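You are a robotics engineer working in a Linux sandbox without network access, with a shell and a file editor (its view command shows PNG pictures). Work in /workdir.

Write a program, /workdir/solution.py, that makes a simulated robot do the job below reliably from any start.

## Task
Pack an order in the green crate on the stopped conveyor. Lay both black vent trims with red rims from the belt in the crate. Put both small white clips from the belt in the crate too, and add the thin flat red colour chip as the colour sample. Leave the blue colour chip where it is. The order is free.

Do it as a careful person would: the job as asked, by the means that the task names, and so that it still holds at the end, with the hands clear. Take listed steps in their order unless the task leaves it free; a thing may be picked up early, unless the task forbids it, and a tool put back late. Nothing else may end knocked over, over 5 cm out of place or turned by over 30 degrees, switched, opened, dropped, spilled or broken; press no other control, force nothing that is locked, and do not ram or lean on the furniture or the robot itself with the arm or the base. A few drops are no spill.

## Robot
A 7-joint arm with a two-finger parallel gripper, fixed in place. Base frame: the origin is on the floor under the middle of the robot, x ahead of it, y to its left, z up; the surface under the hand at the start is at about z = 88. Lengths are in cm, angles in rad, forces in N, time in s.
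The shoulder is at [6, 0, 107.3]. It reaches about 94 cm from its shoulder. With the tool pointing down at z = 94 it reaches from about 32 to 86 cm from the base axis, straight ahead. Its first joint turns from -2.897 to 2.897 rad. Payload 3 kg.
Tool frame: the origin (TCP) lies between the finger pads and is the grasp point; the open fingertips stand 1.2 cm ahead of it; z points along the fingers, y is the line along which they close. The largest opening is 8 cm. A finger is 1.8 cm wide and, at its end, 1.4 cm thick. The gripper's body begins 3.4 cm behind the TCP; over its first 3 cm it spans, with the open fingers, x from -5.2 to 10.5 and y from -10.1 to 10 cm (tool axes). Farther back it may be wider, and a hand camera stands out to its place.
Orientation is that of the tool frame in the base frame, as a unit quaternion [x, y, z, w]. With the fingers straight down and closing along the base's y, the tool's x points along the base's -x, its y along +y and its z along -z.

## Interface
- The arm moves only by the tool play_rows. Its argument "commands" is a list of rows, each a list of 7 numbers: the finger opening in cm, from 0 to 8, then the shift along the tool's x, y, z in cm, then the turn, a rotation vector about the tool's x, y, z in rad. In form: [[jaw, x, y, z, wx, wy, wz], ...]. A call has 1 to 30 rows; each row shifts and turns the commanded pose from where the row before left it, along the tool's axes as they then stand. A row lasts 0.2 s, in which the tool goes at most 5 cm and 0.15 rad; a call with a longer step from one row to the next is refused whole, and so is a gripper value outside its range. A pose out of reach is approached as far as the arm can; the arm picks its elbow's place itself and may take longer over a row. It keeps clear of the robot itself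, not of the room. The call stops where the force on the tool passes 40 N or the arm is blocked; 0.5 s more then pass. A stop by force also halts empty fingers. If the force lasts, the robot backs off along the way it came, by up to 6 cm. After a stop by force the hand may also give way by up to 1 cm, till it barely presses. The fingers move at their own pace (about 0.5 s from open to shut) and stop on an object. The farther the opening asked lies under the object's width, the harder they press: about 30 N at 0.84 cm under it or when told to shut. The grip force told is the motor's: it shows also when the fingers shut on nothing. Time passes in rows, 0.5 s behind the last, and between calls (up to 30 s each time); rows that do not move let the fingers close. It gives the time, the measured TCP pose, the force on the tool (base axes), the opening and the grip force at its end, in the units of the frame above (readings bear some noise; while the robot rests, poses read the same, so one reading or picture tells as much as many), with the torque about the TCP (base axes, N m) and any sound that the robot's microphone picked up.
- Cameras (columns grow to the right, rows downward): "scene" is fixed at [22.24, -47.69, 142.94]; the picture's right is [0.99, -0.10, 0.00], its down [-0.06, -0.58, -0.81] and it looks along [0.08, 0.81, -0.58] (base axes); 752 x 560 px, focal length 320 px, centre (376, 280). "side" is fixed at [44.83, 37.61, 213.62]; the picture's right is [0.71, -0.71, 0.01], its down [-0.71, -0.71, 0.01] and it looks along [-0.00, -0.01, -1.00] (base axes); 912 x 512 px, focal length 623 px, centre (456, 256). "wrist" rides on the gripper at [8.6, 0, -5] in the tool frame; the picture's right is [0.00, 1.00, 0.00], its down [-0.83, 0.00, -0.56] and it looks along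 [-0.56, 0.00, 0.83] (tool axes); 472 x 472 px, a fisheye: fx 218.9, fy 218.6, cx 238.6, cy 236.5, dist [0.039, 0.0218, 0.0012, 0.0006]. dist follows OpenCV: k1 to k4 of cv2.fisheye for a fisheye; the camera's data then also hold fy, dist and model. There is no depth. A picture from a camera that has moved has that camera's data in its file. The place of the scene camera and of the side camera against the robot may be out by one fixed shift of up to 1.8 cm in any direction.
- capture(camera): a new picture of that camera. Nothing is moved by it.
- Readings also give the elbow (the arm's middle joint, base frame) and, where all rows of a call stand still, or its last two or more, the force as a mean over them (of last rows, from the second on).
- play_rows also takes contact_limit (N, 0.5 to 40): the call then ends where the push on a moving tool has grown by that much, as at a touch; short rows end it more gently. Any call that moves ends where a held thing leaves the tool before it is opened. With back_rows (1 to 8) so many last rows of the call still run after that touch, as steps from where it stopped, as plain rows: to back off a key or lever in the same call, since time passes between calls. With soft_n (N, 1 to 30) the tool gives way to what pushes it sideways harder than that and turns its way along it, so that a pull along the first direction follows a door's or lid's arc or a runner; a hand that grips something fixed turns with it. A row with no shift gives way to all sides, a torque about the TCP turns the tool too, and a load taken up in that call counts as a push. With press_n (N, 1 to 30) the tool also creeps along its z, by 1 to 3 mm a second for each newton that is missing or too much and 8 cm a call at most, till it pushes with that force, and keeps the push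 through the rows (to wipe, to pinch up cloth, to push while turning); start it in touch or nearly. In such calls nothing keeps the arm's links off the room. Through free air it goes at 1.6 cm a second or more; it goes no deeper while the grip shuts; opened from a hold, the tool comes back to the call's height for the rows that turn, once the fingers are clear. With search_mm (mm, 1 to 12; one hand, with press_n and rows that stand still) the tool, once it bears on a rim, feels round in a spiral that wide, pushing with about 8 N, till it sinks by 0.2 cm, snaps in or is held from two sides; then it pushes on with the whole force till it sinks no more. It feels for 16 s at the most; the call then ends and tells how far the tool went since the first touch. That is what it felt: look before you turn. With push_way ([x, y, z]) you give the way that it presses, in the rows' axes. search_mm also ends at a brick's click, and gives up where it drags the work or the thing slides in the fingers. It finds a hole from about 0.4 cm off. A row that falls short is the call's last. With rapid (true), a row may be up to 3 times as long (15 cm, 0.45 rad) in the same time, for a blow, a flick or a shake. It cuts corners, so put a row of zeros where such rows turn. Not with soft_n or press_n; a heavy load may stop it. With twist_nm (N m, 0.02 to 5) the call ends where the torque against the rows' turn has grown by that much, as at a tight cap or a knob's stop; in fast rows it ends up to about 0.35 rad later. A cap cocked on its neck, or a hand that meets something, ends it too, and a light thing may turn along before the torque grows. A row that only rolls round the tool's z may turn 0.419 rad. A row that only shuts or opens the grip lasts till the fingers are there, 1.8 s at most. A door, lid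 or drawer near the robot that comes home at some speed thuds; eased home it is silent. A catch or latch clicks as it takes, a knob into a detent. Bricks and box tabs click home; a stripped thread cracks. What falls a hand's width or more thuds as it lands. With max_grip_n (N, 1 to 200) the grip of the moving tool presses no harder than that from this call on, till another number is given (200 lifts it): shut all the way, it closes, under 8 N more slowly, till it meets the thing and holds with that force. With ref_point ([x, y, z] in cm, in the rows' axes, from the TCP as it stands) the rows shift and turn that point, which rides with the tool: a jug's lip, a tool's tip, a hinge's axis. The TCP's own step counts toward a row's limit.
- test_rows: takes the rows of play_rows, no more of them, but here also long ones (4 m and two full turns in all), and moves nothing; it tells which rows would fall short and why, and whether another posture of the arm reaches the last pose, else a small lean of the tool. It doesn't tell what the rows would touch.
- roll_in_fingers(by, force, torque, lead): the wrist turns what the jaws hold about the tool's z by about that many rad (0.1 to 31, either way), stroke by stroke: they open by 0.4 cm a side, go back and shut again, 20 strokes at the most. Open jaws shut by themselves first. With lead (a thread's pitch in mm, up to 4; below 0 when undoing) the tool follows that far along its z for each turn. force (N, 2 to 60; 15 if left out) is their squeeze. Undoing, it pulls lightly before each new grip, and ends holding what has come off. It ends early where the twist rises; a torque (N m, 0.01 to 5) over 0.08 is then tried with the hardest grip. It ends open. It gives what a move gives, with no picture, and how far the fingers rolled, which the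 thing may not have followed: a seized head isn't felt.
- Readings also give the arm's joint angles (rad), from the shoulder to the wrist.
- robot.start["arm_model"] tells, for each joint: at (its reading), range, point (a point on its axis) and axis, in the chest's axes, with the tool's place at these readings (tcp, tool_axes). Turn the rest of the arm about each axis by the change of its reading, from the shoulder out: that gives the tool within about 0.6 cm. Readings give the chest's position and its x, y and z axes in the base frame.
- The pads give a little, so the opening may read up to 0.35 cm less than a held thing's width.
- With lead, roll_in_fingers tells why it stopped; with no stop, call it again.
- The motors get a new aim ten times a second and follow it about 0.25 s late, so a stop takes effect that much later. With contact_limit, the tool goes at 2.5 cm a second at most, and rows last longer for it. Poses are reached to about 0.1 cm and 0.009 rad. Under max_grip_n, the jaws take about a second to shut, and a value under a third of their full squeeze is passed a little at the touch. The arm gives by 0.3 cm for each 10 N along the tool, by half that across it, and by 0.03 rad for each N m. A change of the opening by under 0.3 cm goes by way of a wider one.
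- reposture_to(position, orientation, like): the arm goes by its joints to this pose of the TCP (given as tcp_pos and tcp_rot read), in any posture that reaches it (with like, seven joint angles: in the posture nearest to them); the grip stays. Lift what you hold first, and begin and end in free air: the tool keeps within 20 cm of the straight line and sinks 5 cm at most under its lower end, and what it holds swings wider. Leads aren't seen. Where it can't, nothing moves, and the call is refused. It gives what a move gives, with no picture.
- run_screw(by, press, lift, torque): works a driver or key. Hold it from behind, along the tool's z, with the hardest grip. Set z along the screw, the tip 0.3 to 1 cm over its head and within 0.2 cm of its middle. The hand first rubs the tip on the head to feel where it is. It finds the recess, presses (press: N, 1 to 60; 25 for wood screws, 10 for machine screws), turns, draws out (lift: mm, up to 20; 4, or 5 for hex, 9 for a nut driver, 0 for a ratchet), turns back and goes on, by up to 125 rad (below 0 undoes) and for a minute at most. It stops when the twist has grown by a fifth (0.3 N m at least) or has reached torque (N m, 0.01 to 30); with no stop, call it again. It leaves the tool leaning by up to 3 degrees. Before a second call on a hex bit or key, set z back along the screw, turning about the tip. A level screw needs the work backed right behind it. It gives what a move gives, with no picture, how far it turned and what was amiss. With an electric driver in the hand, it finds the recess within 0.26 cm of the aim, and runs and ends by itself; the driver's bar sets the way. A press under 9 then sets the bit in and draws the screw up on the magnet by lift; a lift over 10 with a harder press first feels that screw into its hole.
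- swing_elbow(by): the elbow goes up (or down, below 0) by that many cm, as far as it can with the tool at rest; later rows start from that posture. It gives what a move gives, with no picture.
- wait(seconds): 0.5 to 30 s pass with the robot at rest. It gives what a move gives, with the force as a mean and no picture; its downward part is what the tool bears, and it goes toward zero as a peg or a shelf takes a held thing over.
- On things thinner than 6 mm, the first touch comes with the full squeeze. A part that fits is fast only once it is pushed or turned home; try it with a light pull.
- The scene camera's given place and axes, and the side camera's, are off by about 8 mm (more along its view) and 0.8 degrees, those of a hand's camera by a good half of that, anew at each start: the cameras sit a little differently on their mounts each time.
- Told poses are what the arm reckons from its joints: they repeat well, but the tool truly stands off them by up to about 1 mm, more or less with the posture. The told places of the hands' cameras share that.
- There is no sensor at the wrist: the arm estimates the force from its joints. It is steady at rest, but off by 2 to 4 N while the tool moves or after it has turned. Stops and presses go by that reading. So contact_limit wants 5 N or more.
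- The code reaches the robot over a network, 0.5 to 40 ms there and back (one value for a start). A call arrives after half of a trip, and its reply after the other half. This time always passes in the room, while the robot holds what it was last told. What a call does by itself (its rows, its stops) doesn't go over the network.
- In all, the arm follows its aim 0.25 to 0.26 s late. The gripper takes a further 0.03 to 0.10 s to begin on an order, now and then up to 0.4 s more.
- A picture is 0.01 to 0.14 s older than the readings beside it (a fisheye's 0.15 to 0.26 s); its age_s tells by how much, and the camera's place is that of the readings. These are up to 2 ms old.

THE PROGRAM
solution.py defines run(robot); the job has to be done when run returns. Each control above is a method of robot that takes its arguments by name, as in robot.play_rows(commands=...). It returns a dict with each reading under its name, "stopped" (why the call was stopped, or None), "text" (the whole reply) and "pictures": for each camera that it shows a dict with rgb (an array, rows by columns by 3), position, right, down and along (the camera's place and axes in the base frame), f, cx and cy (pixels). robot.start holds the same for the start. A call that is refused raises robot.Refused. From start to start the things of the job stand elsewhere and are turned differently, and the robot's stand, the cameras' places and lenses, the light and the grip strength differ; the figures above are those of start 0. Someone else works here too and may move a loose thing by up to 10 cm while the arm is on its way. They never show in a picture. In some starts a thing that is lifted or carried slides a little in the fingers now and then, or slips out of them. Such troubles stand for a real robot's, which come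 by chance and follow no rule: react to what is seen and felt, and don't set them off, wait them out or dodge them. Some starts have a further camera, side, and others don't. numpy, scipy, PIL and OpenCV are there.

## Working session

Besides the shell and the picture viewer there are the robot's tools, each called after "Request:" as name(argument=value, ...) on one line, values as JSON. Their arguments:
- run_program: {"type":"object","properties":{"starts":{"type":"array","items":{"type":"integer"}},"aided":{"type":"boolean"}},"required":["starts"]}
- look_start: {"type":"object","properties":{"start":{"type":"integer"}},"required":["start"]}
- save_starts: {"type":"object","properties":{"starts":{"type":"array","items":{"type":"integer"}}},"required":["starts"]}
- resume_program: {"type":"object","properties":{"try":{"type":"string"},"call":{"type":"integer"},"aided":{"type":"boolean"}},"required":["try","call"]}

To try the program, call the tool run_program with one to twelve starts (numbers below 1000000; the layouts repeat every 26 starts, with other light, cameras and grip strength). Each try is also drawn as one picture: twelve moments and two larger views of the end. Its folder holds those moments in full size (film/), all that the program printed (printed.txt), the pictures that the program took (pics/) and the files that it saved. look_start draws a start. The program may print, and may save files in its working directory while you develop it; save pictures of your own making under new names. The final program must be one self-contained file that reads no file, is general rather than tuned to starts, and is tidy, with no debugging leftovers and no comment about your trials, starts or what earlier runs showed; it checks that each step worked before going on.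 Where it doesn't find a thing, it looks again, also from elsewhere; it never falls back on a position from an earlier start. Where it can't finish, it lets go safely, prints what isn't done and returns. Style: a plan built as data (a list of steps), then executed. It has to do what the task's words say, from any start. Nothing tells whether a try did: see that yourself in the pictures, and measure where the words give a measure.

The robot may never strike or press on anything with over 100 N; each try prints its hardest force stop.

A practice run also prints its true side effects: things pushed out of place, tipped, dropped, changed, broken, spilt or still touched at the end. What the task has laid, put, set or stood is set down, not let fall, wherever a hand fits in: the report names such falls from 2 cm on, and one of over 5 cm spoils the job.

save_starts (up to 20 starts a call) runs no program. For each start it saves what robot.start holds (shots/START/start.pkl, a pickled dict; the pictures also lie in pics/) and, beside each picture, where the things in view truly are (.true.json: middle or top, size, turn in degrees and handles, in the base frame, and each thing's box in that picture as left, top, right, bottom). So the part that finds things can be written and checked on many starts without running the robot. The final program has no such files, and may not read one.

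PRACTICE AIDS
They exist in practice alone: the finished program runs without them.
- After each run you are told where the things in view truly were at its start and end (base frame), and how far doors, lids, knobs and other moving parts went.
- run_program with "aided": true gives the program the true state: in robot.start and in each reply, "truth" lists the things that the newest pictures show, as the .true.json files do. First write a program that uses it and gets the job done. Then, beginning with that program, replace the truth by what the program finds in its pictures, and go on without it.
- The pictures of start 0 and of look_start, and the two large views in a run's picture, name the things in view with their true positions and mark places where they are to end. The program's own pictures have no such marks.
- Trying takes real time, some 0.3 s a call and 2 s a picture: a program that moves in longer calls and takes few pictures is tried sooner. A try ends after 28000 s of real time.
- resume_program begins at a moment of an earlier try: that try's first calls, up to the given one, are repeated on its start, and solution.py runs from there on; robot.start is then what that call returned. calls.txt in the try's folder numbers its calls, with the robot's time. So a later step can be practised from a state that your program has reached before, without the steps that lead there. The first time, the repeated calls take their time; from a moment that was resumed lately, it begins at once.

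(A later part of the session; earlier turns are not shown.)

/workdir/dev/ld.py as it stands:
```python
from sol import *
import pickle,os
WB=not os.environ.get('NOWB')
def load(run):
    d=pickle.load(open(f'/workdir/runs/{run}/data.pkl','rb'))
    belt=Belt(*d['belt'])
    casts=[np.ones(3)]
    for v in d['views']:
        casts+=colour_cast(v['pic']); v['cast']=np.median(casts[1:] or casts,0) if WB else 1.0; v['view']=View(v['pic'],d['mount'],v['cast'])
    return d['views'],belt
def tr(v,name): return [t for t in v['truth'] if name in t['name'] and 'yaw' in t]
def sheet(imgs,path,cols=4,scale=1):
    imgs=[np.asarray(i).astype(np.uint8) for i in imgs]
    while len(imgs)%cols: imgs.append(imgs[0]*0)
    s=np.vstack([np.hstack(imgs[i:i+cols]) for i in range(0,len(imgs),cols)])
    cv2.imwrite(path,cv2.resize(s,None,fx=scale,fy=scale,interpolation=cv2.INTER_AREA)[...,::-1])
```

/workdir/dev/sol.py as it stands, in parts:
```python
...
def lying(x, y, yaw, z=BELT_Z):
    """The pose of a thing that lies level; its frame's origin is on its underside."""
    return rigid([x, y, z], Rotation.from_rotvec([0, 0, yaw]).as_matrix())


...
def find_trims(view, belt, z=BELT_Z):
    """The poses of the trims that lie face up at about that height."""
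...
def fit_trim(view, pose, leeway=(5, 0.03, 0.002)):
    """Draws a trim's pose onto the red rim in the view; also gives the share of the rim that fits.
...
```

Request:
run_program(starts=[234,236,238,240,243,244,245,249], aided=true)

```text
start 234: the program ran to its end; ended at 363 s after 147 calls; force stops 0; side effects: none; picture: runs/038_start234/film.png
truly, at the start (base frame, cm): white trim clip middle [18.2, 50.6, 89.1], turned 109.0 degrees; green crate middle [67.0, 22.8, 94.0], turned -41.0 degrees; white trim clip middle [-0.1, 69.2, 89.1], turned -31.0 degrees; red colour chip middle [39.1, 73.9, 88.1], turned -30.0 degrees; red-rimmed vent trim middle [19.3, 79.9, 89.0], turned -25.0 degrees; good crate top [67.0, 22.8, 88.4], turned -41.0 degrees; red-rimmed vent trim middle [45.8, 54.0, 89.0], turned -55.0 degrees
truly, at the end (base frame, cm): white trim clip middle [56.7, 29.2, 89.5], turned 147.0 degrees; green crate middle [67.0, 22.8, 94.0], turned -41.0 degrees; white trim clip middle [60.0, 32.0, 89.5], turned -33.0 degrees; red colour chip middle [75.1, 25.6, 88.6], turned 139.0 degrees; red-rimmed vent trim middle [70.8, 21.5, 91.6], turned -132.0 degrees; good crate top [67.0, 22.8, 88.4], turned -41.0 degrees; red-rimmed vent trim middle [70.8, 21.7, 89.6], turned -131.0 degrees
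truly, parts that move: conveyor speed dial turns from 0 (shut) to 270 (open) degrees: 135 at the start, 135 to 135 on the way, 135 at the end; conveyor ramp dial turns from 0 (shut) to 270 (open) degrees: 100 at the start, 100 to 100 on the way, 100 at the end
[('chip', 0, 516)]
add the red chip: test drop
add the red chip: the fingers missed the red chip
The order is packed.
real 608 cpu 49

start 236: the program ran to its end; ended at 470 s after 194 calls; force stops 1, the hardest at 40 N; side effects: none; picture: runs/038_start236/film.png
truly, at the start (base frame, cm): white trim clip middle [38.7, -7.5, 89.1], turned -114.0 degrees; green crate middle [50.5, -50.3, 94.0], turned 97.0 degrees; white trim clip middle [43.1, 20.0, 89.1], turned -129.0 degrees; red colour chip middle [48.8, 2.0, 88.1], turned 74.0 degrees; red-rimmed vent trim middle [62.3, 19.9, 89.0], turned -79.0 degrees; good crate top [50.5, -50.3, 88.4], turned 97.0 degrees; red-rimmed vent trim middle [57.9, -13.7, 89.0], turned 98.0 degrees
truly, at the end (base frame, cm): white trim clip middle [47.5, -38.7, 89.5], turned 66.0 degrees; green crate middle [50.5, -50.3, 94.0], turned 97.0 degrees; white trim clip middle [52.0, -37.6, 89.5], turned 30.0 degrees; red colour chip middle [52.5, -48.8, 92.3], turned -2.0 degrees; red-rimmed vent trim middle [54.0, -53.4, 91.4], turned -176.0 degrees; good crate top [50.5, -50.3, 88.4], turned 97.0 degrees; red-rimmed vent trim middle [54.0, -53.8, 89.4], turned -174.0 degrees
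truly, parts that move: conveyor ramp dial turns from 0 (shut) to 270 (open) degrees: 100 at the start, 100 to 100 on the way, 100 at the end; conveyor speed dial turns from 0 (shut) to 270 (open) degrees: 135 at the start, 135 to 135 on the way, 135 at the end
[('chip', 0, 575)]
add the red chip: test drop
add the red chip: the red chip cannot be reached
add the red chip: the red chip cannot be reached
add the red chip: the red chip cannot be reached
add the red chip: the red chip cannot be reached
add the red chip: the red chip cannot be reached
add the red chip: the red chip cannot be reached
add the red chip: the red chip cannot be reached
add the red chip: the red chip cannot be reached
add the red chip: the red chip cannot be reached
Could not add the red chip.
lay both vent trims in the crate: the fingertips did not come down right at the vent trim
The order is packed.
real 704 cpu 86

start 238: the program ran to its end; ended at 431 s after 184 calls; force stops 0; side effects: none; picture: runs/038_start238/film.png
truly, at the start (base frame, cm): white trim clip middle [38.2, -37.3, 89.1], turned -133.0 degrees; green crate middle [3.8, -88.8, 94.0], turned 74.0 degrees; white trim clip middle [62.8, -22.9, 89.1], turned 178.0 degrees; red colour chip middle [51.6, -59.7, 88.1], turned -150.0 degrees; red-rimmed vent trim middle [61.5, -43.0, 89.0], turned -48.0 degrees; good crate top [3.8, -88.8, 88.4], turned 74.0 degrees; red-rimmed vent trim middle [32.4, -64.5, 89.0], turned -120.0 degrees
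truly, at the end (base frame, cm): white trim clip middle [-1.4, -80.3, 89.5], turned 135.0 degrees; green crate middle [4.0, -88.5, 94.0], turned 73.0 degrees; white trim clip middle [5.8, -76.7, 89.5], turned -22.0 degrees; red colour chip middle [10.5, -84.7, 88.5], turned -107.0 degrees; red-rimmed vent trim middle [5.7, -92.7, 91.6], turned 162.0 degrees; good crate top [4.0, -88.5, 88.4], turned 73.0 degrees; red-rimmed vent trim middle [5.7, -92.9, 89.6], turned 161.0 degrees
truly, parts that move: conveyor ramp dial turns from 0 (shut) to 270 (open) degrees: 100 at the start, 100 to 100 on the way, 100 at the end; conveyor speed dial turns from 0 (shut) to 270 (open) degrees: 135 at the start, 135 to 135 on the way, 135 at the end; conveyor power switch turns from -12 (shut) to 12 (open) degrees: -12 at the start, -12 to -12 on the way, -12 at the end
[('chip', 0, 569)]
put both clips in the crate: the white clip has slipped
add the red chip: test drop
The order is packed.
real 657 cpu 58

start 240: the program ran to its end; ended at 1660 s after 774 calls; force stops 1, the hardest at 40 N; side effects: none; picture: runs/038_start240/film.png
truly, at the start (base frame, cm): white trim clip middle [41.2, 2.7, 89.1], turned 78.0 degrees; green crate middle [43.4, -58.2, 94.0], turned -124.0 degrees; white trim clip middle [41.3, 35.1, 89.1], turned 28.0 degrees; red colour chip middle [34.8, 7.1, 88.1], turned 21.0 degrees; red-rimmed vent trim middle [40.8, 22.8, 89.0], turned -93.0 degrees; good crate top [43.4, -58.2, 88.4], turned -124.0 degrees; red-rimmed vent trim middle [34.0, -13.7, 89.0], turned -109.0 degrees
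truly, at the end (base frame, cm): white trim clip middle [36.7, -54.1, 89.5], turned -79.0 degrees; green crate middle [43.5, -58.1, 94.0], turned -124.0 degrees; white trim clip middle [40.0, -49.2, 89.5], turned -61.0 degrees; red colour chip middle [42.8, -10.1, 90.1], turned 32.0 degrees; red-rimmed vent trim middle [43.7, -62.8, 89.4], turned 146.0 degrees; good crate top [43.5, -58.1, 88.4], turned -124.0 degrees; red-rimmed vent trim middle [36.4, -12.6, 89.0], turned -88.0 degrees
truly, parts that move: conveyor speed dial turns from 0 (shut) to 270 (open) degrees: 135 at the start, 135 to 135 on the way, 135 at the end
[('chip', 0, 569)]
draw the crate clear of the rods: the arm was stopped (stopped in row 5: the force on the tool changed by as much as was asked)
add the red chip: test drop
add the red chip: the arm was stopped (stopped in row 4: the force on the tool changed by as much as was asked)
add the red chip: the red chip's place is not clear
add the red chip: the red chip's place is not clear
add the red chip: the red chip's place is not clear
add the red chip: the red chip's place is not clear
add the red chip: the red chip's place is not clear
add the red chip: the red chip's place is not clear
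add the red chip: the red chip's place is not clear
add the red chip: the red chip's place is not clear
Could not add the red chip.
lay both vent trims in the crate: the vent trim is no longer there
lay both vent trims in the crate: the vent trim is no longer there
lay both vent trims in the crate: the vent trim is no longer there
lay both vent trims in the crate: the vent trim is no longer there
lay both vent trims in the crate: the vent trim is no longer there
lay both vent trims in the crate: the vent trim is no longer there
lay both vent trims in the crate: the vent trim is no longer there
lay both vent trims in the crate: the vent trim is no longer there
lay both vent trims in the crate: the vent trim is no longer there
lay both vent trims in the crate: the vent trim is no longer there
lay both vent trims in the crate: the vent trim is no longer there
lay both vent trims in the crate: the vent trim is no longer there
lay both vent trims in the crate: the vent trim is no longer there
lay both vent trims in the crate: the vent trim is no longer there
Could not lay both vent trims in the crate.
make up what is missing: the red chip's place is not clear
make up what is missing: the red chip's place is not clear
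make up what is missing: the vent trim is no longer there
make up what is missing: the arm was stopped (stopped in row 4: the force on the tool changed by as much as was asked)
make up what is missing: the red chip's place is not clear
make up what is missing: the vent trim is no longer there
Could not make up what is missing.
Not done: 1 of 1 red chip(s) not seen laid in the crate; 1 of 2 vent trim(s) not seen laid in the crate
real 2413 cpu 375

start 243: the program ran to its end; ended at 408 s after 161 calls; force stops 0; side effects: none; picture: runs/038_start243/film.png
truly, at the start (base frame, cm): white trim clip middle [31.9, 40.0, 89.1], turned 161.0 degrees; green crate middle [77.1, 1.8, 94.0], turned 87.0 degrees; white trim clip middle [7.2, 62.9, 89.1], turned 103.0 degrees; red colour chip middle [44.8, 54.5, 88.1], turned -132.0 degrees; red-rimmed vent trim middle [22.5, 53.1, 89.0], turned 137.0 degrees; good crate top [77.1, 1.8, 88.4], turned 87.0 degrees; red-rimmed vent trim middle [49.5, 34.3, 89.0], turned 133.0 degrees
truly, at the end (base frame, cm): white trim clip middle [75.8, 13.3, 89.5], turned -87.0 degrees; green crate middle [77.1, 1.8, 94.0], turned 87.0 degrees; white trim clip middle [80.0, 13.4, 89.5], turned -78.0 degrees; red colour chip middle [69.5, 3.1, 88.5], turned 87.0 degrees; red-rimmed vent trim middle [73.9, -2.0, 91.6], turned 177.0 degrees; good crate top [77.1, 1.8, 88.4], turned 87.0 degrees; red-rimmed vent trim middle [74.2, -2.1, 89.6], turned 178.0 degrees
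[('chip', 0, 565)]
add the red chip: test drop
lay both vent trims in the crate: the arm was stopped (stopped in row 5: the force on the tool changed by as much as was asked)
The order is packed.
real 596 cpu 55

start 244: the program ran to its end; ended at 437 s after 184 calls; force stops 1, the hardest at 40 N; side effects: none; picture: runs/038_start244/film.png
truly, at the start (base frame, cm): white trim clip middle [33.9, 20.0, 89.1], turned 92.0 degrees; green crate middle [77.5, 2.3, 94.0], turned 127.0 degrees; white trim clip middle [21.1, 35.6, 89.1], turned -3.0 degrees; red colour chip middle [55.2, 46.1, 88.1], turned -133.0 degrees; red-rimmed vent trim middle [34.0, 57.2, 89.0], turned 122.0 degrees; good crate top [77.5, 2.3, 88.4], turned 127.0 degrees; red-rimmed vent trim middle [42.6, 34.2, 89.0], turned 136.0 degrees
truly, at the end (base frame, cm): white trim clip middle [71.4, 13.3, 89.5], turned 159.0 degrees; green crate middle [76.8, 2.4, 94.0], turned 126.0 degrees; white trim clip middle [68.2, 10.5, 89.5], turned 146.0 degrees; red colour chip middle [78.6, 11.9, 88.5], turned -53.0 degrees; red-rimmed vent trim middle [81.0, 1.2, 91.5], turned 35.0 degrees; good crate top [76.8, 2.4, 88.4], turned 126.0 degrees; red-rimmed vent trim middle [81.4, 1.2, 89.5], turned -145.0 degrees
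truly, parts that move: conveyor speed dial turns from 0 (shut) to 270 (open) degrees: 135 at the start, 135 to 135 on the way, 135 at the end
[('chip', 0, 517)]
add the red chip: test drop
add the red chip: the fingers missed the red chip
The order is packed.
real 705 cpu 60

start 245: the program ran to its end; ended at 739 s after 301 calls; force stops 0; side effects: none; picture: runs/038_start245/film.png
truly, at the start (base frame, cm): white trim clip middle [28.1, 50.8, 89.1], turned -13.0 degrees; green crate middle [71.4, 23.3, 94.0], turned -123.0 degrees; white trim clip middle [5.4, 67.5, 89.1], turned -59.0 degrees; red colour chip middle [34.9, 57.3, 88.1], turned 114.0 degrees; red-rimmed vent trim middle [28.1, 77.8, 89.0], turned 127.0 degrees; good crate top [71.4, 23.3, 88.4], turned -123.0 degrees; red-rimmed vent trim middle [54.0, 49.7, 89.0], turned 143.0 degrees
truly, at the end (base frame, cm): white trim clip middle [79.3, 22.3, 89.5], turned 80.0 degrees; green crate middle [71.5, 23.3, 94.0], turned -123.0 degrees; white trim clip middle [73.8, 12.9, 89.1], turned -26.0 degrees; red colour chip middle [67.8, 31.3, 88.6], turned -122.0 degrees; red-rimmed vent trim middle [70.4, 28.3, 91.6], turned 147.0 degrees; good crate top [71.5, 23.3, 88.4], turned -123.0 degrees; red-rimmed vent trim middle [70.7, 28.2, 89.7], turned -33.0 degrees
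[('chip', 0, 552)]
put both clips in the crate: the arm was stopped (stopped in row 19: the held thing left the tool)
add the red chip: the arm was stopped (stopped in row 13: the held thing left the tool)
add the red chip: test drop
lay both vent trims in the crate: the arm was stopped (stopped in row 23: the held thing left the tool)
lay both vent trims in the crate: the vent trim hung askew
lay both vent trims in the crate: the vent trim hung askew
lay both vent trims in the crate: the vent trim has slipped
lay both vent trims in the crate: the vent trim hung askew
lay both vent trims in the crate: the vent trim hung askew
The order is packed.
real 1027 cpu 102

start 249: the program ran to its end; ended at 549 s after 252 calls; force stops 0; side effects: none; picture: runs/038_start249/film.png
truly, at the start (base frame, cm): white trim clip middle [48.9, -29.6, 89.1], turned 109.0 degrees; green crate middle [9.3, -82.5, 94.0], turned -116.0 degrees; white trim clip middle [48.8, -15.3, 89.1], turned 103.0 degrees; red colour chip middle [55.4, -32.9, 88.1], turned 98.0 degrees; red-rimmed vent trim middle [69.1, -20.0, 89.0], turned -133.0 degrees; good crate top [9.3, -82.5, 88.4], turned -116.0 degrees; red-rimmed vent trim middle [36.9, -52.6, 89.0], turned 64.0 degrees
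truly, at the end (base frame, cm): white trim clip middle [16.3, -72.9, 89.5], turned -138.0 degrees; green crate middle [9.5, -82.7, 94.0], turned -116.0 degrees; white trim clip middle [12.6, -70.9, 89.5], turned -74.0 degrees; red colour chip middle [11.1, -87.1, 92.3], turned 9.0 degrees; red-rimmed vent trim middle [11.0, -87.6, 89.4], turned 154.0 degrees; good crate top [9.5, -82.7, 88.4], turned -116.0 degrees; red-rimmed vent trim middle [10.6, -87.2, 91.4], turned 153.0 degrees
truly, parts that move: conveyor speed dial turns from 0 (shut) to 270 (open) degrees: 135 at the start, 135 to 135 on the way, 135 at the end; conveyor ramp dial turns from 0 (shut) to 270 (open) degrees: 100 at the start, 100 to 100 on the way, 100 at the end; conveyor direction switch turns from -20 (shut) to 20 (open) degrees: -20 at the start, -20 to -20 on the way, -20 at the end
[('chip', 0, 592)]
add the red chip: test drop
add the red chip: the arm was stopped (stopped in row 4: the held thing left the tool)
add the red chip: the fingers missed the red chip
add the red chip: the fingers missed the red chip
add the red chip: the fingers missed the red chip
add the red chip: the fingers missed the red chip
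add the red chip: the fingers missed the red chip
The order is packed.
real 874 cpu 63
```

```bash
cd /workdir
cat > dev/brief.sh <<'E'
#!/bin/bash
# brief.sh run pattern nlines: log from the first match of the pattern
sed -n "/$2/,\$p" /workdir/runs/$1/log.txt | sed -e "s/np.float64//g; s/'//g; s/, /,/g; s/ q \[[^]]*\]//; s/stopped in row \([0-9]*\): the force on the tool changed.*/TOUCH\1/; s/stopped in row \([0-9]*\): the force on the tool passed.*/FORCE\1/; s/stopped in row \([0-9]*\): the held.*/LOST\1/; s/cpu[0-9]* //; s/(crate,[^)]*)//g; s/(clip,[^)]*)//g; s/play_ //" | grep -v "^   crate\|>> notice\|>> make_room\|>> look_at_crate\|>> draw_crate" | { [ -n "$T" ] && cat || grep -v "^   things"; } | { [ -n "$M" ] && cat || grep -v '^[0-9]* [0-9]*  t[0-9]* .*[0-9] *$'; } | head -${3:-60} | cut -c1-${4:-150}
E
chmod +x dev/brief.sh; T=1 dev/brief.sh 038_start240 DROP 75 200
```

```text
## DROP (chip,0,569) tcp [25.73 27.27] load [25.69 27.31]
!! trouble pack test drop
>> note_loss cpu52
122 capture 22 [,,,(chip,[42.8,-10.1,90.1],32.0,0),(trim,[40.8,22.8,89.0],-93.0,0),(trim,[36.4,-12.6,89.0],-88.0,0)]
   things [(vent ,40.82,22.96,-93.3),(red c,43.24,-9.96,32.0),(blue ,44.02,42.38,89.6)]
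>> pack red chip 1 1
>> take red chip[43.24 -9.96] None
>> sight red chip[43.24 -9.96] [ 43.24  -9.96 106.     2.13   0.  ]
125 capture 23 [,,,(chip,[42.8,-10.1,90.1],32.0,0),(trim,[40.8,22.8,89.0],-93.0,0),(trim,[36.4,-12.6,89.0],-88.0,0)]
   things [(vent ,40.82,22.96,-93.3),(red c,43.4,-10.57,32.5),(blue ,44.02,42.38,89.6)]
128 5 9 t315 [43.44,-10.52,91.19] F [1.1,2.8,-1.3] gap 7.42 0.0 TOUCH4
!! trouble take the arm was stopped (TOUCH4
>> pack red chip 1 2
131 capture 24 [,,,(chip,[42.8,-10.1,90.1],32.0,0),(trim,[40.8,22.8,89.0],-93.0,0),(trim,[36.4,-12.6,89.0],-88.0,0)]
>> take red chip[ 43.4  -10.57] None
>> sight red chip[ 43.4  -10.57] [ 43.4  -10.57 106.     5.28   0.  ]
134 capture 25 [,,,(chip,[42.8,-10.1,90.1],32.0,0),(trim,[40.8,22.8,89.0],-93.0,0),(trim,[36.4,-12.6,89.0],-88.0,0)]
   things [(vent ,40.82,22.96,-93.3),(red c,42.46,-9.16,31.0),(blue ,44.02,42.38,89.6)]
>> sight red chip[42.46 -9.16] [ 42.46  -9.16 106.     2.11   0.  ]
137 capture 26 [,,,(chip,[42.8,-10.1,90.1],32.0,0),(trim,[40.8,22.8,89.0],-93.0,0),(trim,[36.4,-12.6,89.0],-88.0,0)]
   things [(vent ,40.82,22.96,-93.3),(red c,43.48,-10.62,32.7),(blue ,44.02,42.38,89.6)]
>> sight red chip[ 43.48 -10.62] [ 43.48 -10.62 106.     5.28   0.  ]
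140 capture 27 [,,,(chip,[42.8,-10.1,90.1],32.0,0),(trim,[40.8,22.8,89.0],-93.0,0),(trim,[36.4,-12.6,89.0],-88.0,0)]
   things [(vent ,40.82,22.96,-93.3),(red c,42.42,-9.24,31.0),(blue ,44.02,42.38,89.6)]
>> sight red chip[42.42 -9.24] [ 42.42  -9.24 106.     2.11   0.  ]
143 capture 28 [,,,(chip,[42.8,-10.1,90.1],32.0,0),(trim,[40.8,22.8,89.0],-93.0,0),(trim,[36.4,-12.6,89.0],-88.0,0)]
   things [(vent ,40.82,22.96,-93.3),(red c,43.42,-10.6,32.3),(blue ,44.02,42.38,89.6)]
>> sight red chip[ 43.42 -10.6 ] [ 43.42 -10.6  106.     5.28   0.  ]
146 capture 29 [,,,(chip,[42.8,-10.1,90.1],32.0,0),(trim,[40.8,22.8,89.0],-93.0,0),(trim,[36.4,-12.6,89.0],-88.0,0)]
   things [(vent ,40.82,22.96,-93.3),(red c,42.44,-9.18,32.0),(blue ,44.02,42.38,89.6)]
>> sight red chip[42.44 -9.18] [ 42.44  -9.18 106.     2.13   0.  ]
149 capture 30 [,,,(chip,[42.8,-10.1,90.1],32.0,0),(trim,[40.8,22.8,89.0],-93.0,0),(trim,[36.4,-12.6,89.0],-88.0,0)]
   things [(vent ,40.82,22.96,-93.3),(red c,43.45,-10.53,32.0),(blue ,44.02,42.38,89.6)]
!! trouble take the red chips place is not clear
>> pack red chip 1 3
151 capture 31 [,,,(chip,[42.8,-10.1,90.1],32.0,0),(trim,[40.8,22.8,89.0],-93.0,0),(trim,[36.4,-12.6,89.0],-88.0,0)]
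>> take red chip[ 43.45 -10.53] None
>> sight red chip[ 43.45 -10.53] [ 43.45 -10.53 106.     5.27   0.  ]
154 capture 32 [,,,(chip,[42.8,-10.1,90.1],32.0,0),(trim,[40.8,22.8,89.0],-93.0,0),(trim,[36.4,-12.6,89.0],-88.0,0)]
   things [(vent ,40.82,22.96,-93.3),(red c,42.35,-9.12,32.0),(blue ,44.02,42.38,89.6)]
>> sight red chip[42.35 -9.12] [ 42.35  -9.12 106.     2.13   0.  ]
157 swing 0  t389 [42.36,-9.19,106.11] F [1.6,-2.1,-0.1] gap 7.42 0.0   
158 capture 33 [,,,(chip,[42.8,-10.1,90.1],32.0,0),(trim,[40.8,22.8,89.0],-93.0,0),(trim,[36.4,-12.6,89.0],-88.0,0)]
   things [(vent ,40.82,22.96,-93.3),(red c,43.46,-10.63,32.0),(blue ,44.02,42.38,89.6)]
>> sight red chip[ 43.46 -10.63] [ 43.46 -10.63 106.     5.27   0.  ]
161 capture 34 [,,,(chip,[42.8,-10.1,90.1],32.0,0),(trim,[40.8,22.8,89.0],-93.0,0),(trim,[36.4,-12.6,89.0],-88.0,0)]
   things [(vent ,40.82,22.96,-93.3),(red c,42.41,-9.17,31.0),(blue ,44.02,42.38,89.6)]
>> sight red chip[42.41 -9.17] [ 42.41  -9.17 106.     2.11   0.  ]
164 capture 35 [,,,(chip,[42.8,-10.1,90.1],32.0,0),(trim,[40.8,22.8,89.0],-93.0,0),(trim,[36.4,-12.6,89.0],-88.0,0)]
   things [(vent ,40.82,22.96,-93.3),(red c,43.46,-10.62,32.7),(blue ,44.02,42.38,89.6)]
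>> sight red chip[ 43.46 -10.62] [ 43.46 -10.62 106.     5.28   0.  ]
167 capture 36 [,,,(chip,[42.8,-10.1,90.1],32.0,0),(trim,[40.8,22.8,89.0],-93.0,0),(trim,[36.4,-12.6,89.0],-88.0,0)]
   things [(vent ,40.82,22.96,-93.3),(red c,42.42,-9.23,31.0),(blue ,44.02,42.38,89.6)]
>> sight red chip[42.42 -9.23] [ 42.42  -9.23 106.     2.11   0.  ]
170 capture 37 [,,,(chip,[42.8,-10.1,90.1],32.0,0),(trim,[40.8,22.8,89.0],-93.0,0),(trim,[36.4,-12.6,89.0],-88.0,0)]
   things [(vent ,40.82,22.96,-93.3),(red c,43.42,-10.56,32.3),(blue ,44.02,42.38,89.6)]
!! trouble take the red chips place is not clear
>> pack red chip 1 4
172 capture 38 [,,,(chip,[42.8,-10.1,90.1],32.0,0),(trim,[40.8,22.8,89.0],-93.0,0),(trim,[36.4,-12.6,89.0],-88.0,0)]
>> take red chip[ 43.42 -10.56] None
>> sight red chip[ 43.42 -10.56] [ 43.42 -10.56 106.     5.28   0.  ]
175 capture 39 [,,,(chip,[42.8,-10.1,90.1],32.0,0),(trim,[40.8,22.8,89.0],-93.0,0),(trim,[36.4,-12.6,89.0],-88.0,0)]
   things [(vent ,40.82,22.96,-93.3),(red c,42.43,-9.16,31.0),(blue ,44.02,42.38,89.6)]
>> sight red chip[42.43 -9.16] [ 42.43  -9.16 106.     2.11   0.  ]
178 swing 0  t442 [42.43,-9.19,105.95] F [1.9,-0.3,0.2] gap 7.42 0.0   
179 capture 40 [,,,(chip,[42.8,-10.1,90.1],32.0,0),(trim,[40.8,22.8,89.0],-93.0,0),(trim,[36.4,-12.6,89.0],-88.0,0)]
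   things [(vent ,40.82,22.96,-93.3),(red c,43.37,-10.59,32.0),(blue ,44.02,42.38,89.6)]
>> sight red chip[ 43.37 -10.59] [ 43.37 -10.59 106.     5.27   0.  ]
182 capture 41 [,,,(chip,[42.8,-10.1,90.1],32.0,0),(trim,[40.8,22.8,89.0],-93.0,0),(trim,[36.4,-12.6,89.0],-88.0,0)]
   things [(vent ,40.82,22.96,-93.3),(red c,42.41,-9.22,31.0),(blue ,44.02,42.38,89.6)]
>> sight red chip[42.41 -9.22] [ 42.41  -9.22 106.     2.11   0.  ]
185 capture 42 [,,,(chip,[42.8,-10.1,90.1],32.0,0),(trim,[40.8,22.8,89.0],-93.0,0),(trim,[36.4,-12.6,89.0],-88.0,0)]
   things [(vent ,40.82,22.96,-93.3),(red c,43.36,-10.49,32.3),(blue ,44.02,42.38,89.6)]
>> sight red chip[ 43.36 -10.49] [ 43.36 -10.49 106.     5.28   0.  ]
188 capture 43 [,,,(chip,[42.8,-10.1,90.1],32.0,0),(trim,[40.8,22.8,89.0],-93.0,0),(trim,[36.4,-12.6,89.0],-88.0,0)]
```

```bash
cd /workdir/dev; cat > t_cover.py <<'E'
from ld import *
import sys
V,belt=load('038_start240')
def shares(v):
    out=[]
    for t in tr(v,'vent'):
        if 'centre' not in t or t['centre'][2]>89.2: continue
        pose,share=fit_trim(v['view'],lying(*t['centre'][:2],np.radians(t['yaw'])))
        out.append((t['centre'][:2],round(share,2),np.round(pose[:2,3],1).tolist()))
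    return out
for i in (21,22,23,24,25,26,-1,-2,-3,-4,-5,-6,-7,-8):
    print(i,shares(V[i]),[np.round(p[:2,3],1).tolist() for p in find_trims(V[i]['view'],belt)])
sheet([V[i]['pic']['rgb'] for i in (22,23,25)],'s.png',3)
E
python3 t_cover.py; for r in 234 236 238 243 244 249; do echo "=== $r"; ./brief.sh 038_start$r DROP 60 | grep -v ">> sight\|>> locate\|>> pack\|   at " | sed 's/,(trim.*//' | awk '/>> lay/{c++} c<1' | head -24; done
```

```text
21 [([40.8, 22.8], np.float64(0.65), [40.9, 23.1]), ([36.4, -12.6], np.float64(0.87), [36.5, -12.2])] [[36.5, -12.2]]
22 [([40.8, 22.8], np.float64(0.98), [40.8, 23.0]), ([36.4, -12.6], np.float64(0.64), [36.4, -12.4])] [[40.8, 23.0]]
23 [([40.8, 22.8], 0.0, [40.8, 22.8]), ([36.4, -12.6], np.float64(0.62), [36.6, -12.4])] []
24 [([40.8, 22.8], 0.0, [40.8, 22.8]), ([36.4, -12.6], 0.0, [36.4, -12.6])] []
25 [([40.8, 22.8], np.float64(0.69), [41.1, 23.0]), ([36.4, -12.6], np.float64(0.64), [36.6, -12.4])] []
26 [([40.8, 22.8], 0.0, [40.8, 22.8]), ([36.4, -12.6], np.float64(0.62), [36.5, -12.3])] []
-1 [([36.4, -12.6], 0.0, [36.4, -12.6])] [[43.7, -62.9]]
-2 [([36.4, -12.6], 0.0, [36.4, -12.6])] [[51.1, -51.5]]
-3 [([36.4, -12.6], np.float64(0.62), [36.4, -12.4])] []
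-4 [([36.4, -12.6], np.float64(0.62), [36.6, -12.4])] []
-5 [([36.4, -12.6], np.float64(0.65), [36.4, -12.4])] [[51.1, -51.6], [36.4, -12.4]]
-6 [([36.4, -12.6], np.float64(0.62), [36.5, -12.5])] [[51.3, -52.1]]
-7 [([36.4, -12.6], 0.0, [36.4, -12.6])] []
-8 [([36.4, -12.6], 0.0, [36.4, -12.6])] []
=== 234
## DROP (chip,0,516) tcp [-35.73  12.29] load [-35.56  12.3 ]
!! trouble pack test drop
>> note_loss cpu33
77 capture 16 [,,,(chip,[47.9,55.8,89.9],-90.0,3)
78 capture 17 [,,,(chip,[47.9,55.8,89.9],-90.0,3)
>> take red chip[47.97 55.64] None
>> drag red chip[47.97 55.64] m-inf  0.0
81 capture 18 [,,,(chip,[47.9,55.8,89.9],-90.0,3)
83 24 9 t210 [47.89,55.7,94.17] F [1.1,0.9,-0.2] gap 7.41 0.1   
84 3 9 t212 [47.9,55.71,92.73] F [-0.6,-0.4,2.0] gap 7.41 0.0   
85 21 5.5 t215 [47.91,55.69,91.18] F [0.6,-1.2,0.2] gap 7.41 0.0 TOUCH16
!! trouble take the fingers missed the red chip
90 capture 19 [,,,(chip,[48.0,54.9,89.8],-90.0,0)
>> take red chip[48.02 54.85] None
>> drag red chip[48.02 54.85] m-inf  0.0
93 capture 20 [,,,(chip,[48.0,54.9,89.8],-90.0,0)
95 24 9 t235 [48.17,54.94,94.24] F [-1.1,1.1,2.5] gap 7.38 0.0   
96 4 9 t236 [48.24,54.83,92.69] F [1.1,0.5,-0.9] gap 7.38 0.2   
97 20 5.5 t240 [48.24,54.81,90.83] F [-1.4,-1.3,-0.5] gap 7.38 0.0 TOUCH17
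=== 236
## DROP (chip,0,575) tcp [35.42 -4.31] load [35.42 -4.23]
!! trouble pack test drop
>> note_loss cpu35
81 capture 16 [,,,(chip,[53.0,-14.7,89.8],87.0,0)
82 capture 17 [,,,(chip,[53.0,-14.7,89.8],87.0,0)
>> take red chip[ 53.05 -14.68] None
>> drag red chip[ 53.05 -14.68] m4.90 [50.92  1.39 91.5   1.57  0.  ] 0.0
85 26 9 t204 [53.02,-14.6,93.54] F [1.0,-1.5,-2.4] gap 0.0 21.0   
86 15 5.5 t207 [53.05,-14.62,91.62] F [0.6,1.1,0.6] gap 0.0 20.9   
87 15 5.5 t209 [52.97,-14.58,91.14] F [-1.6,1.7,1.6] gap 0.0 20.8 TOUCH5
95 capture 18 [,,,(chip,[51.7,-3.3,88.1],103.0,0)
   -> 1.0
   -> 1.0
97 capture 19 [,,,(chip,[51.7,-3.3,88.1],103.0,0)
!! trouble take the red chip cannot be reached
99 capture 20 [,,,(chip,[51.7,-3.3,88.1],103.0,0)
>> take red chip[51.63 -3.03] None
101 capture 21 [,,,(chip,[51.7,-3.3,88.1],103.0,0)
!! trouble take the red chip cannot be reached
103 capture 22 [,,,(chip,[51.7,-3.3,88.1],103.0,0)
>> take red chip[51.77 -3.14] None
105 capture 23 [,,,(chip,[51.7,-3.3,88.1],103.0,0)
!! trouble take the red chip cannot be reached
107 capture 24 [,,,(chip,[51.7,-3.3,88.1],103.0,0)
=== 238
## DROP (chip,0,569) tcp [ 23.14 -23.43] load [ 23.13 -23.48]
!! trouble pack test drop
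>> note_loss cpu41
118 capture 22 [,,,(chip,[33.8,-62.7,89.8],-138.0,0)
119 capture 23 [,,,(chip,[33.8,-62.7,89.8],-138.0,0)
>> take red chip[ 33.58 -62.54] None
>> drag red chip[ 33.58 -62.54] m-inf  0.0
122 capture 24 [,,,(chip,[33.8,-62.7,89.8],-138.0,0)
124 24 9 t283 [35.66,-64.87,94.33] F [1.3,-0.7,0.6] gap 7.37 0.1   
125 4 9 t284 [35.51,-64.68,92.8] F [2.0,2.6,-0.3] gap 7.37 0.0   
126 21 5.5 t288 [35.39,-64.56,90.97] F [-2.9,-2.2,0.6] gap 7.37 0.0 TOUCH18
=== 243
## DROP (chip,0,565) tcp [33.48 24.76] load [33.49 24.76]
!! trouble pack test drop
>> note_loss cpu35
77 capture 16 [,,,(chip,[53.8,36.2,90.0],-58.0,3)
79 capture 17 [,,,(chip,[53.8,36.2,90.0],-58.0,3)
>> take red chip[54.12 35.86] None
>> drag red chip[54.12 35.86] m4.90 [41.63 48.94 91.5   6.28  0.  ] 0.0
82 26 9 t210 [54.15,35.96,93.58] F [-1.5,0.0,0.6] gap 0.0 18.4   
83 15 5.5 t214 [54.15,35.96,91.5] F [0.6,0.6,0.1] gap 0.0 17.8   
84 15 5.5 t215 [54.15,35.95,91.41] F [-0.8,-1.4,1.1] gap 0.0 18.4 TOUCH4
92 capture 18 [,,,(chip,[43.5,47.4,88.1],-50.0,0)
   -> 1.0
   -> 1.0
95 capture 19 [,,,(chip,[43.5,47.4,88.1],-50.0,0)
97 14 9 t247 [42.41,46.41,99.14] F [0.4,1.4,0.7] gap 7.37 0.1   
98 14 9 t250 [42.31,46.38,92.24] F [0.1,-0.8,0.8] gap 7.37 0.2   
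99 4 9 t252 [42.36,46.39,90.67] F [-0.7,-0.2,0.6] gap 7.37 0.0   
100 20 5.5 t255 [42.37,46.41,89.21] F [2.7,0.2,-0.9] gap 7.37 0.1 TOUCH14
=== 244
## DROP (chip,0,517) tcp [34.46  1.67] load [36.94  2.35]
!! trouble pack test drop
>> note_loss cpu42
89 capture 18 [,,,(chip,[45.5,39.4,90.0],-135.0,9)
91 capture 19 [,,,(chip,[45.5,39.4,90.0],-135.0,9)
>> take red chip[45.75 39.16] None
>> drag red chip[45.75 39.16] m-inf  0.0
94 capture 20 [,,,(chip,[45.5,39.4,90.0],-135.0,9)
96 24 9 t228 [45.85,39.35,94.31] F [0.0,0.4,-0.2] gap 7.41 0.1   
97 4 9 t230 [45.87,39.32,92.61] F [0.3,-1.1,0.8] gap 7.41 0.0   
98 20 5.5 t233 [45.89,39.38,91.18] F [-0.6,0.5,0.4] gap 7.41 0.1 TOUCH14
!! trouble take the fingers missed the red chip
103 capture 21 [,,,(chip,[44.4,38.4,89.8],-136.0,3)
>> take red chip[44.32 38.45] None
>> drag red chip[44.32 38.45] m4.90 [29.7  41.06 91.5   6.28  0.  ] 0.0
106 25 9 t253 [44.33,38.45,93.46] F [0.3,-0.3,0.6] gap 0.0 24.9   
107 15 5.5 t256 [44.29,38.39,91.5] F [0.5,-1.6,0.1] gap 0.0 24.9   
108 15 5.5 t258 [44.31,38.5,91.11] F [0.0,0.1,0.3] gap 0.0 24.9 TOUCH7
116 capture 22 [,,,(chip,[32.4,40.7,88.1],-134.0,0)
   -> 1.0
   -> 1.0
119 capture 23 [,,,(chip,[32.4,40.7,88.1],-134.0,0)
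121 14 9 t289 [32.55,40.68,99.19] F [0.4,0.6,-0.1] gap 7.46 0.1   
122 14 9 t292 [32.47,40.66,92.2] F [0.8,-0.9,-0.5] gap 7.46 0.0   
=== 249
## DROP (chip,0,592) tcp [ 30.18 -12.83] load [ 30.28 -12.87]
!! trouble pack test drop
>> note_loss cpu41
107 capture 20 [,,,(chip,[40.8,-47.1,90.0],78.0,14)
109 capture 21 [,,,(chip,[40.8,-47.1,90.0],78.0,14)
>> take red chip[ 40.78 -47.17] None
>> drag red chip[ 40.78 -47.17] m-inf  0.0
112 capture 22 [,,,(chip,[40.8,-47.1,90.0],78.0,14)
114 24 9 t278 [43.86,-47.75,94.37] F [-0.9,-0.4,1.0] gap 7.38 0.1   
115 4 9 t279 [43.57,-47.68,92.74] F [-0.7,-0.2,-1.7] gap 7.38 0.0   
116 20 5.5 t282 [43.37,-47.65,91.27] F [-1.3,-0.3,0.9] gap 7.38 0.3 TOUCH14
!! trouble take the arm was stopped (LOST4
>> note_loss cpu42
122 capture 23 [,,,(chip,[41.5,-46.1,90.1],89.0,16)
123 capture 24 [,,,(chip,[41.5,-46.1,90.1],89.0,16)
>> take red chip[ 41.75 -46.02] None
>> drag red chip[ 41.75 -46.02] m-inf  0.0
126 capture 25 [,,,(chip,[41.5,-46.1,90.1],89.0,16)
>> drag red chip[ 41.99 -46.28] m-inf  0.0
129 capture 26 [,,,(chip,[41.5,-46.1,90.1],89.0,16)
>> drag red chip[ 41.83 -45.94] m-inf  0.0
132 capture 27 [,,,(chip,[41.5,-46.1,90.1],89.0,16)
135 capture 28 [,,,(chip,[41.5,-46.1,90.1],89.0,16)
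138 capture 29 [,,,(chip,[41.5,-46.1,90.1],89.0,16)
```

View /workdir/dev/s.png

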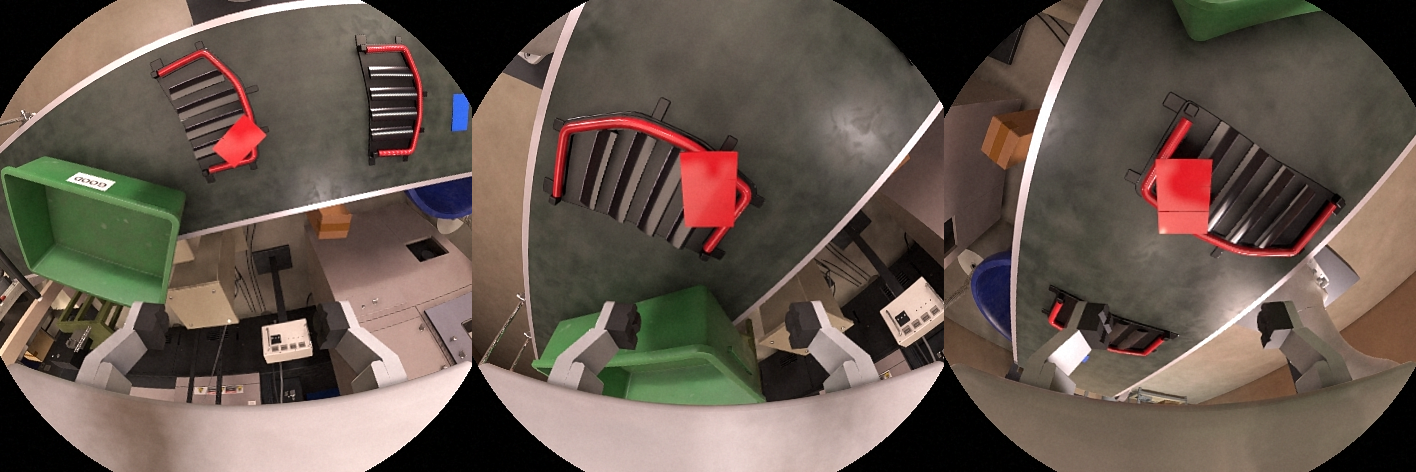

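```bash
cd /workdir/dev; for r in 236 240 244; do echo "== $r"; grep -B3 -A2 "passed its limit" ../runs/038_start$r/log.txt | sed -e "s/np.float64//g; s/'//g; s/, /,/g; s/ q \[[^]]*\]//; s/the force on the tool//" | cut -c1-150; done; echo; ./brief.sh 038_start245 "pack cpu.. vent" 70 170| grep -v ">> sight\|>> pack" | sed 's/(chip[^)]*)//' | head -60
```

```text
== 236
87 play_ 15 5.5 t209 [52.97,-14.58,91.14] F [-1.6,1.7,1.6] gap 0.0 20.8 stopped in row 5:  changed by as much as was asked; the commanded pose now lie
88 play_ 3  t210 [53.05,-14.59,91.03] F [-2.8,1.3,9.7] gap 0.0 21.5   
89 play_ 21  t214 [52.04,-6.65,90.86] F [-0.6,-1.1,4.6] gap 0.0 21.5   
90 play_ 21  t219 [50.78,1.13,89.22] F [-1.4,-0.1,-0.8] gap 0.0 0.0 stopped in row 21:  passed its limit at 40 N (the readings are from after the stop
>> sight cpu36 red chip[ 53.05 -14.68] [ 54.96 -15.27 125.     2.84  -0.  ]
91 play_ 6  t221 [50.88,1.03,92.99] F [-0.7,0.3,-1.2] gap 0.0 0.2   
== 240
301 play_ 8  t750 [30.39,22.2,92.88] F [1.3,0.2,-3.9] gap 2.58 0.0   
302 play_ 5 9 t752 [30.35,22.23,90.45] F [-0.6,0.6,1.2] gap 2.58 0.0   
303 play_ 8 5.5 t754 [30.39,22.18,89.85] F [-0.2,0.0,0.4] gap 2.58 0.0 stopped in row 7:  changed by as much as was asked; the commanded pose now lies
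304 play_ 2  t754 [30.34,22.17,89.88] F [-0.9,-1.3,-1.8] gap 1.64 0.1 stopped in row 1:  passed its limit at 40 N (the readings are from after the sto
305 play_ 2  t756 [30.32,22.17,89.85] F [-1.1,-0.5,-2.5] gap 1.28 20.4   
306 play_ 16  t760 [30.19,22.21,105.92] F [-0.3,-1.4,-8.5] gap 1.32 19.8   
== 244
108 play_ 15 5.5 t258 [44.31,38.5,91.11] F [0.0,0.1,0.3] gap 0.0 24.9 stopped in row 7:  changed by as much as was asked; the commanded pose now lies 
109 play_ 3  t260 [44.3,38.52,91.04] F [-2.7,-2.0,11.0] gap 0.0 24.2   
110 play_ 19  t264 [37.2,39.89,90.89] F [1.4,0.9,8.2] gap 0.0 25.5   
111 play_ 19  t268 [30.51,40.78,89.41] F [-1.3,1.0,0.6] gap 0.0 0.2 stopped in row 19:  passed its limit at 40 N (the readings are from after the stop
>> sight cpu44 red chip[44.32 38.45] [ 45.73  39.86 125.     3.93  -0.  ]
112 play_ 5  t269 [30.56,40.86,93.01] F [-1.3,0.3,-0.8] gap 0.0 0.1   

>> take vent trim[53.61 49.4 ]
147 capture 25 [,,,,(trim,[28.1,77.8,89.0],127.0,0),(trim,[54.0,49.7,89.0],143.0,0)]
150 5 9 t361 [46.84,41.71,90.41] F [-0.1,0.3,-1.1] gap 2.6 0.0   
151 8 5.5 t363 [46.85,41.69,89.79] F [-0.4,0.2,1.6] gap 2.6 0.0 TOUCH8
>> sag cpu47
154 capture 26 [,,,,(trim,[28.1,77.8,89.0],127.0,0),(trim,[53.8,49.3,105.0],142.0,1)]
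   -> 1.17
>> lay m1.35 [72.83 30.17 90.21  5.71  0.  ] 2.8
!! trouble lay the arm was stopped (LOST23
>> note_loss cpu48
158 capture 27 [,,,,(trim,[28.1,77.8,89.0],127.0,0),(trim,[54.7,40.6,95.8],-123.0,32)]
>> locate vent trim[51.85 42.56]
160 capture 28 [,,,,(trim,[28.1,77.8,89.0],127.0,0),(trim,[54.7,40.6,95.8],-123.0,32)]
   at True [55.67 40.27 94.1 ] crate [ 5.71 22.42] yaw -123 tilt 27 False
>> take vent trim[55.67 40.27]
163 capture 29 [,,,,(trim,[28.1,77.8,89.0],127.0,0),(trim,[54.7,40.6,95.8],-123.0,32)]
   at True [55.15 40.23 95.22] crate [ 5.39 22.83] yaw -123 tilt 33 True
166 capture 30 [,,,,(trim,[28.1,77.8,89.0],127.0,0),(trim,[54.7,40.6,95.8],-123.0,32)]
   at True [55.2  40.2  95.25] crate [ 5.39 22.78] yaw -123 tilt 33 True
167 13 9 t399 [55.65,45.98,100.68] F [-1.6,-0.1,1.2] gap 2.6 0.1   
168 4 9 t400 [56.57,45.52,99.05] F [-1.1,-0.1,-0.2] gap 2.6 0.1   
169 24 5.5 t404 [57.38,45.03,97.6] F [1.3,0.8,-0.1] gap 2.6 0.1 TOUCH16
>> sag cpu58
173 capture 31 [,,,,(trim,[28.1,77.8,89.0],127.0,0),(trim,[50.0,44.7,103.9],-122.0,32)]
   -> 6.82
>> set_down cpu58
174 2 9 t410 [52.42,49.39,106.55] F [1.3,-0.8,-3.4] gap 1.28 21.9   
175 24 5.5 t415 [53.96,48.53,103.72] F [-0.3,1.0,-0.9] gap 1.28 21.9   
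176 24 5.5 t421 [55.53,47.65,100.95] F [-0.8,-0.1,-2.5] gap 1.28 22.1   
177 24 5.5 t426 [57.14,46.7,98.14] F [0.2,0.3,-2.6] gap 1.28 22.1   
178 24 5.5 t428 [57.47,46.59,97.45] F [0.0,0.3,-2.1] gap 1.28 22.1 TOUCH9
!! trouble take the vent trim hung askew
>> locate vent trim[55.3  41.75]
182 capture 32 [,,,,(trim,[28.1,77.8,89.0],127.0,0),(trim,[54.7,42.2,95.6],-123.0,31)]
   at True [55.7  41.84 93.66] crate [ 7.2  23.12] yaw -124 tilt 25 False
>> take vent trim[55.7  41.84]
185 capture 33 [,,,,(trim,[28.1,77.8,89.0],127.0,0),(trim,[54.7,42.2,95.6],-123.0,31)]
   at True [55.14 41.77 94.97] crate [ 6.84 23.55] yaw -123 tilt 31 True
188 capture 34 [,,,,(trim,[28.1,77.8,89.0],127.0,0),(trim,[54.7,42.2,95.6],-123.0,31)]
   at True [55.08 41.8  95.05] crate [ 6.84 23.62] yaw -123 tilt 32 True
190 14 9 t456 [55.79,47.48,100.4] F [-0.9,1.6,0.5] gap 2.56 0.1   
191 4 9 t457 [56.54,47.07,98.98] F [-0.9,-0.9,-0.2] gap 2.56 0.1   
192 24 5.5 t461 [57.4,46.58,97.29] F [0.6,0.7,0.4] gap 2.56 0.0 TOUCH18
>> sag cpu66
195 capture 35 [,,,,(trim,[28.1,77.8,89.0],127.0,0),(trim,[50.2,44.7,103.8],-122.0,31)]
   -> 6.65
>> set_down cpu66
196 2 9 t466 [52.55,49.33,106.46] F [-1.5,0.3,-2.9] gap 1.28 22.4   
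197 24 5.5 t472 [54.03,48.43,103.6] F [0.8,0.7,-1.4] gap 1.28 21.8   
198 24 5.5 t477 [55.6,47.62,100.72] F [-0.1,1.0,-2.9] gap 1.28 22.0   
199 24 5.5 t482 [57.01,46.87,98.0] F [1.0,-1.8,-2.8] gap 1.28 21.6   
200 24 5.5 t485 [57.31,46.58,97.38] F [0.0,0.3,-3.7] gap 1.28 21.7 TOUCH9
!! trouble take the vent trim hung askew
>> locate vent trim[55.14 41.82]
204 capture 36 [,,,,(trim,[28.1,77.8,89.0],127.0,0),(trim,[54.5,42.2,95.5],-123.0,31)]
   at True [55.22 42.27 93.72] crate [ 7.28 23.91] yaw -123 tilt 29 False
>> take vent trim[55.22 42.27]
207 capture 37 [,,,,(trim,[28.1,77.8,89.0],127.0,0),(trim,[54.5,42.2,95.5],-123.0,31)]
   at True [55.01 41.81 95.02] crate [ 6.78 23.84] yaw -124 tilt 31 True
```

```bash
cd /workdir/dev; ./brief.sh 038_start245 "^207 capture" 70 170| grep -v ">> sight\|>> pack\|24 5.5" | sed 's/(chip[^)]*)//; s/,,,,(trim,.28.1[^)]*)//' | head -48
```

```text
207 capture 37 [,(trim,[54.5,42.2,95.5],-123.0,31)]
   at True [55.01 41.81 95.02] crate [ 6.78 23.84] yaw -124 tilt 31 True
210 capture 38 [,(trim,[54.5,42.2,95.5],-123.0,31)]
   at True [55.   41.76 94.99] crate [ 6.73 23.82] yaw -124 tilt 32 True
211 14 9 t512 [55.73,47.49,100.37] F [-1.1,0.8,0.9] gap 2.56 0.1   
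212 4 9 t513 [56.49,47.07,98.87] F [-0.8,-1.0,0.0] gap 2.56 0.1   
!! trouble take the vent trim has slipped
>> note_loss cpu74
219 capture 39 [,(trim,[54.6,44.5,95.2],-125.0,29)]
>> locate vent trim[50.57 44.39]
221 capture 40 [,(trim,[54.6,44.5,95.2],-125.0,29)]
   at True [55.22 44.2  93.84] crate [ 8.75 24.89] yaw -124 tilt 27 False
>> take vent trim[55.22 44.2 ]
224 capture 41 [,(trim,[54.6,44.5,95.2],-125.0,29)]
   at True [55.02 44.16 94.79] crate [ 8.6  25.04] yaw -125 tilt 30 True
226 13 9 t545 [56.35,49.58,100.09] F [0.6,-0.6,1.8] gap 2.6 0.2   
227 4 9 t546 [56.98,49.28,98.74] F [-0.3,-0.5,-0.3] gap 2.6 0.2   
228 23 5.5 t550 [57.63,48.84,97.13] F [0.5,-0.3,0.4] gap 2.6 0.3 TOUCH16
>> sag cpu81
232 capture 42 [,(trim,[49.8,47.5,103.8],-123.0,29)]
   -> 6.07
>> set_down cpu81
233 1 9 t556 [52.6,51.86,106.1] F [0.5,0.2,-3.0] gap 1.28 22.0   
234 23 5.5 t562 [53.81,51.15,103.31] F [-2.8,1.3,-2.3] gap 1.28 21.9   
235 23 5.5 t567 [55.0,50.4,100.34] F [1.6,-1.0,-4.2] gap 1.28 22.3   
236 23 5.5 t572 [56.21,49.76,97.72] F [-0.8,0.9,-2.7] gap 1.28 21.6   
237 23 5.5 t574 [56.46,49.58,96.85] F [0.3,0.4,-2.1] gap 1.28 22.0 TOUCH10
!! trouble take the vent trim hung askew
>> locate vent trim[53.77 45.07]
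241 capture 43 [,(trim,[53.5,45.3,94.9],-124.0,28)]
   at True [54.13 44.95 93.49] crate [ 8.99 26.04] yaw -125 tilt 25 False
>> take vent trim[54.13 44.95]
244 capture 44 [,(trim,[53.5,45.3,94.9],-124.0,28)]
   at True [53.83 44.93 94.32] crate [ 8.81 26.28] yaw -124 tilt 28 True
247 capture 45 [,(trim,[53.5,45.3,94.9],-124.0,28)]
   at True [53.79 44.96 94.27] crate [ 8.81 26.33] yaw -124 tilt 28 True
249 15 9 t601 [54.91,50.39,99.73] F [-2.4,-0.5,1.0] gap 2.56 0.1   
250 4 9 t602 [55.55,50.08,98.14] F [0.6,0.8,0.2] gap 2.56 0.1   
251 23 5.5 t606 [56.28,49.62,96.51] F [0.7,0.4,-0.6] gap 2.56 0.3 TOUCH18
>> sag cpu89
255 capture 46 [,(trim,[49.0,49.4,104.2],-124.0,27)]
   -> 5.47
>> set_down cpu89
256 1 9 t612 [52.05,53.63,105.62] F [-0.4,0.7,-1.9] gap 1.28 22.2   
257 23 5.5 t618 [53.35,52.84,102.84] F [-0.8,1.4,-3.9] gap 1.28 22.3   
258 23 5.5 t623 [54.7,52.12,99.97] F [0.1,-0.6,-2.6] gap 1.28 21.9   
259 23 5.5 t628 [55.9,51.24,97.21] F [-0.2,-0.7,-0.9] gap 1.28 21.6   
260 23 5.5 t633 [57.22,50.52,94.45] F [-0.6,0.8,-0.7] gap 1.28 22.1   
```

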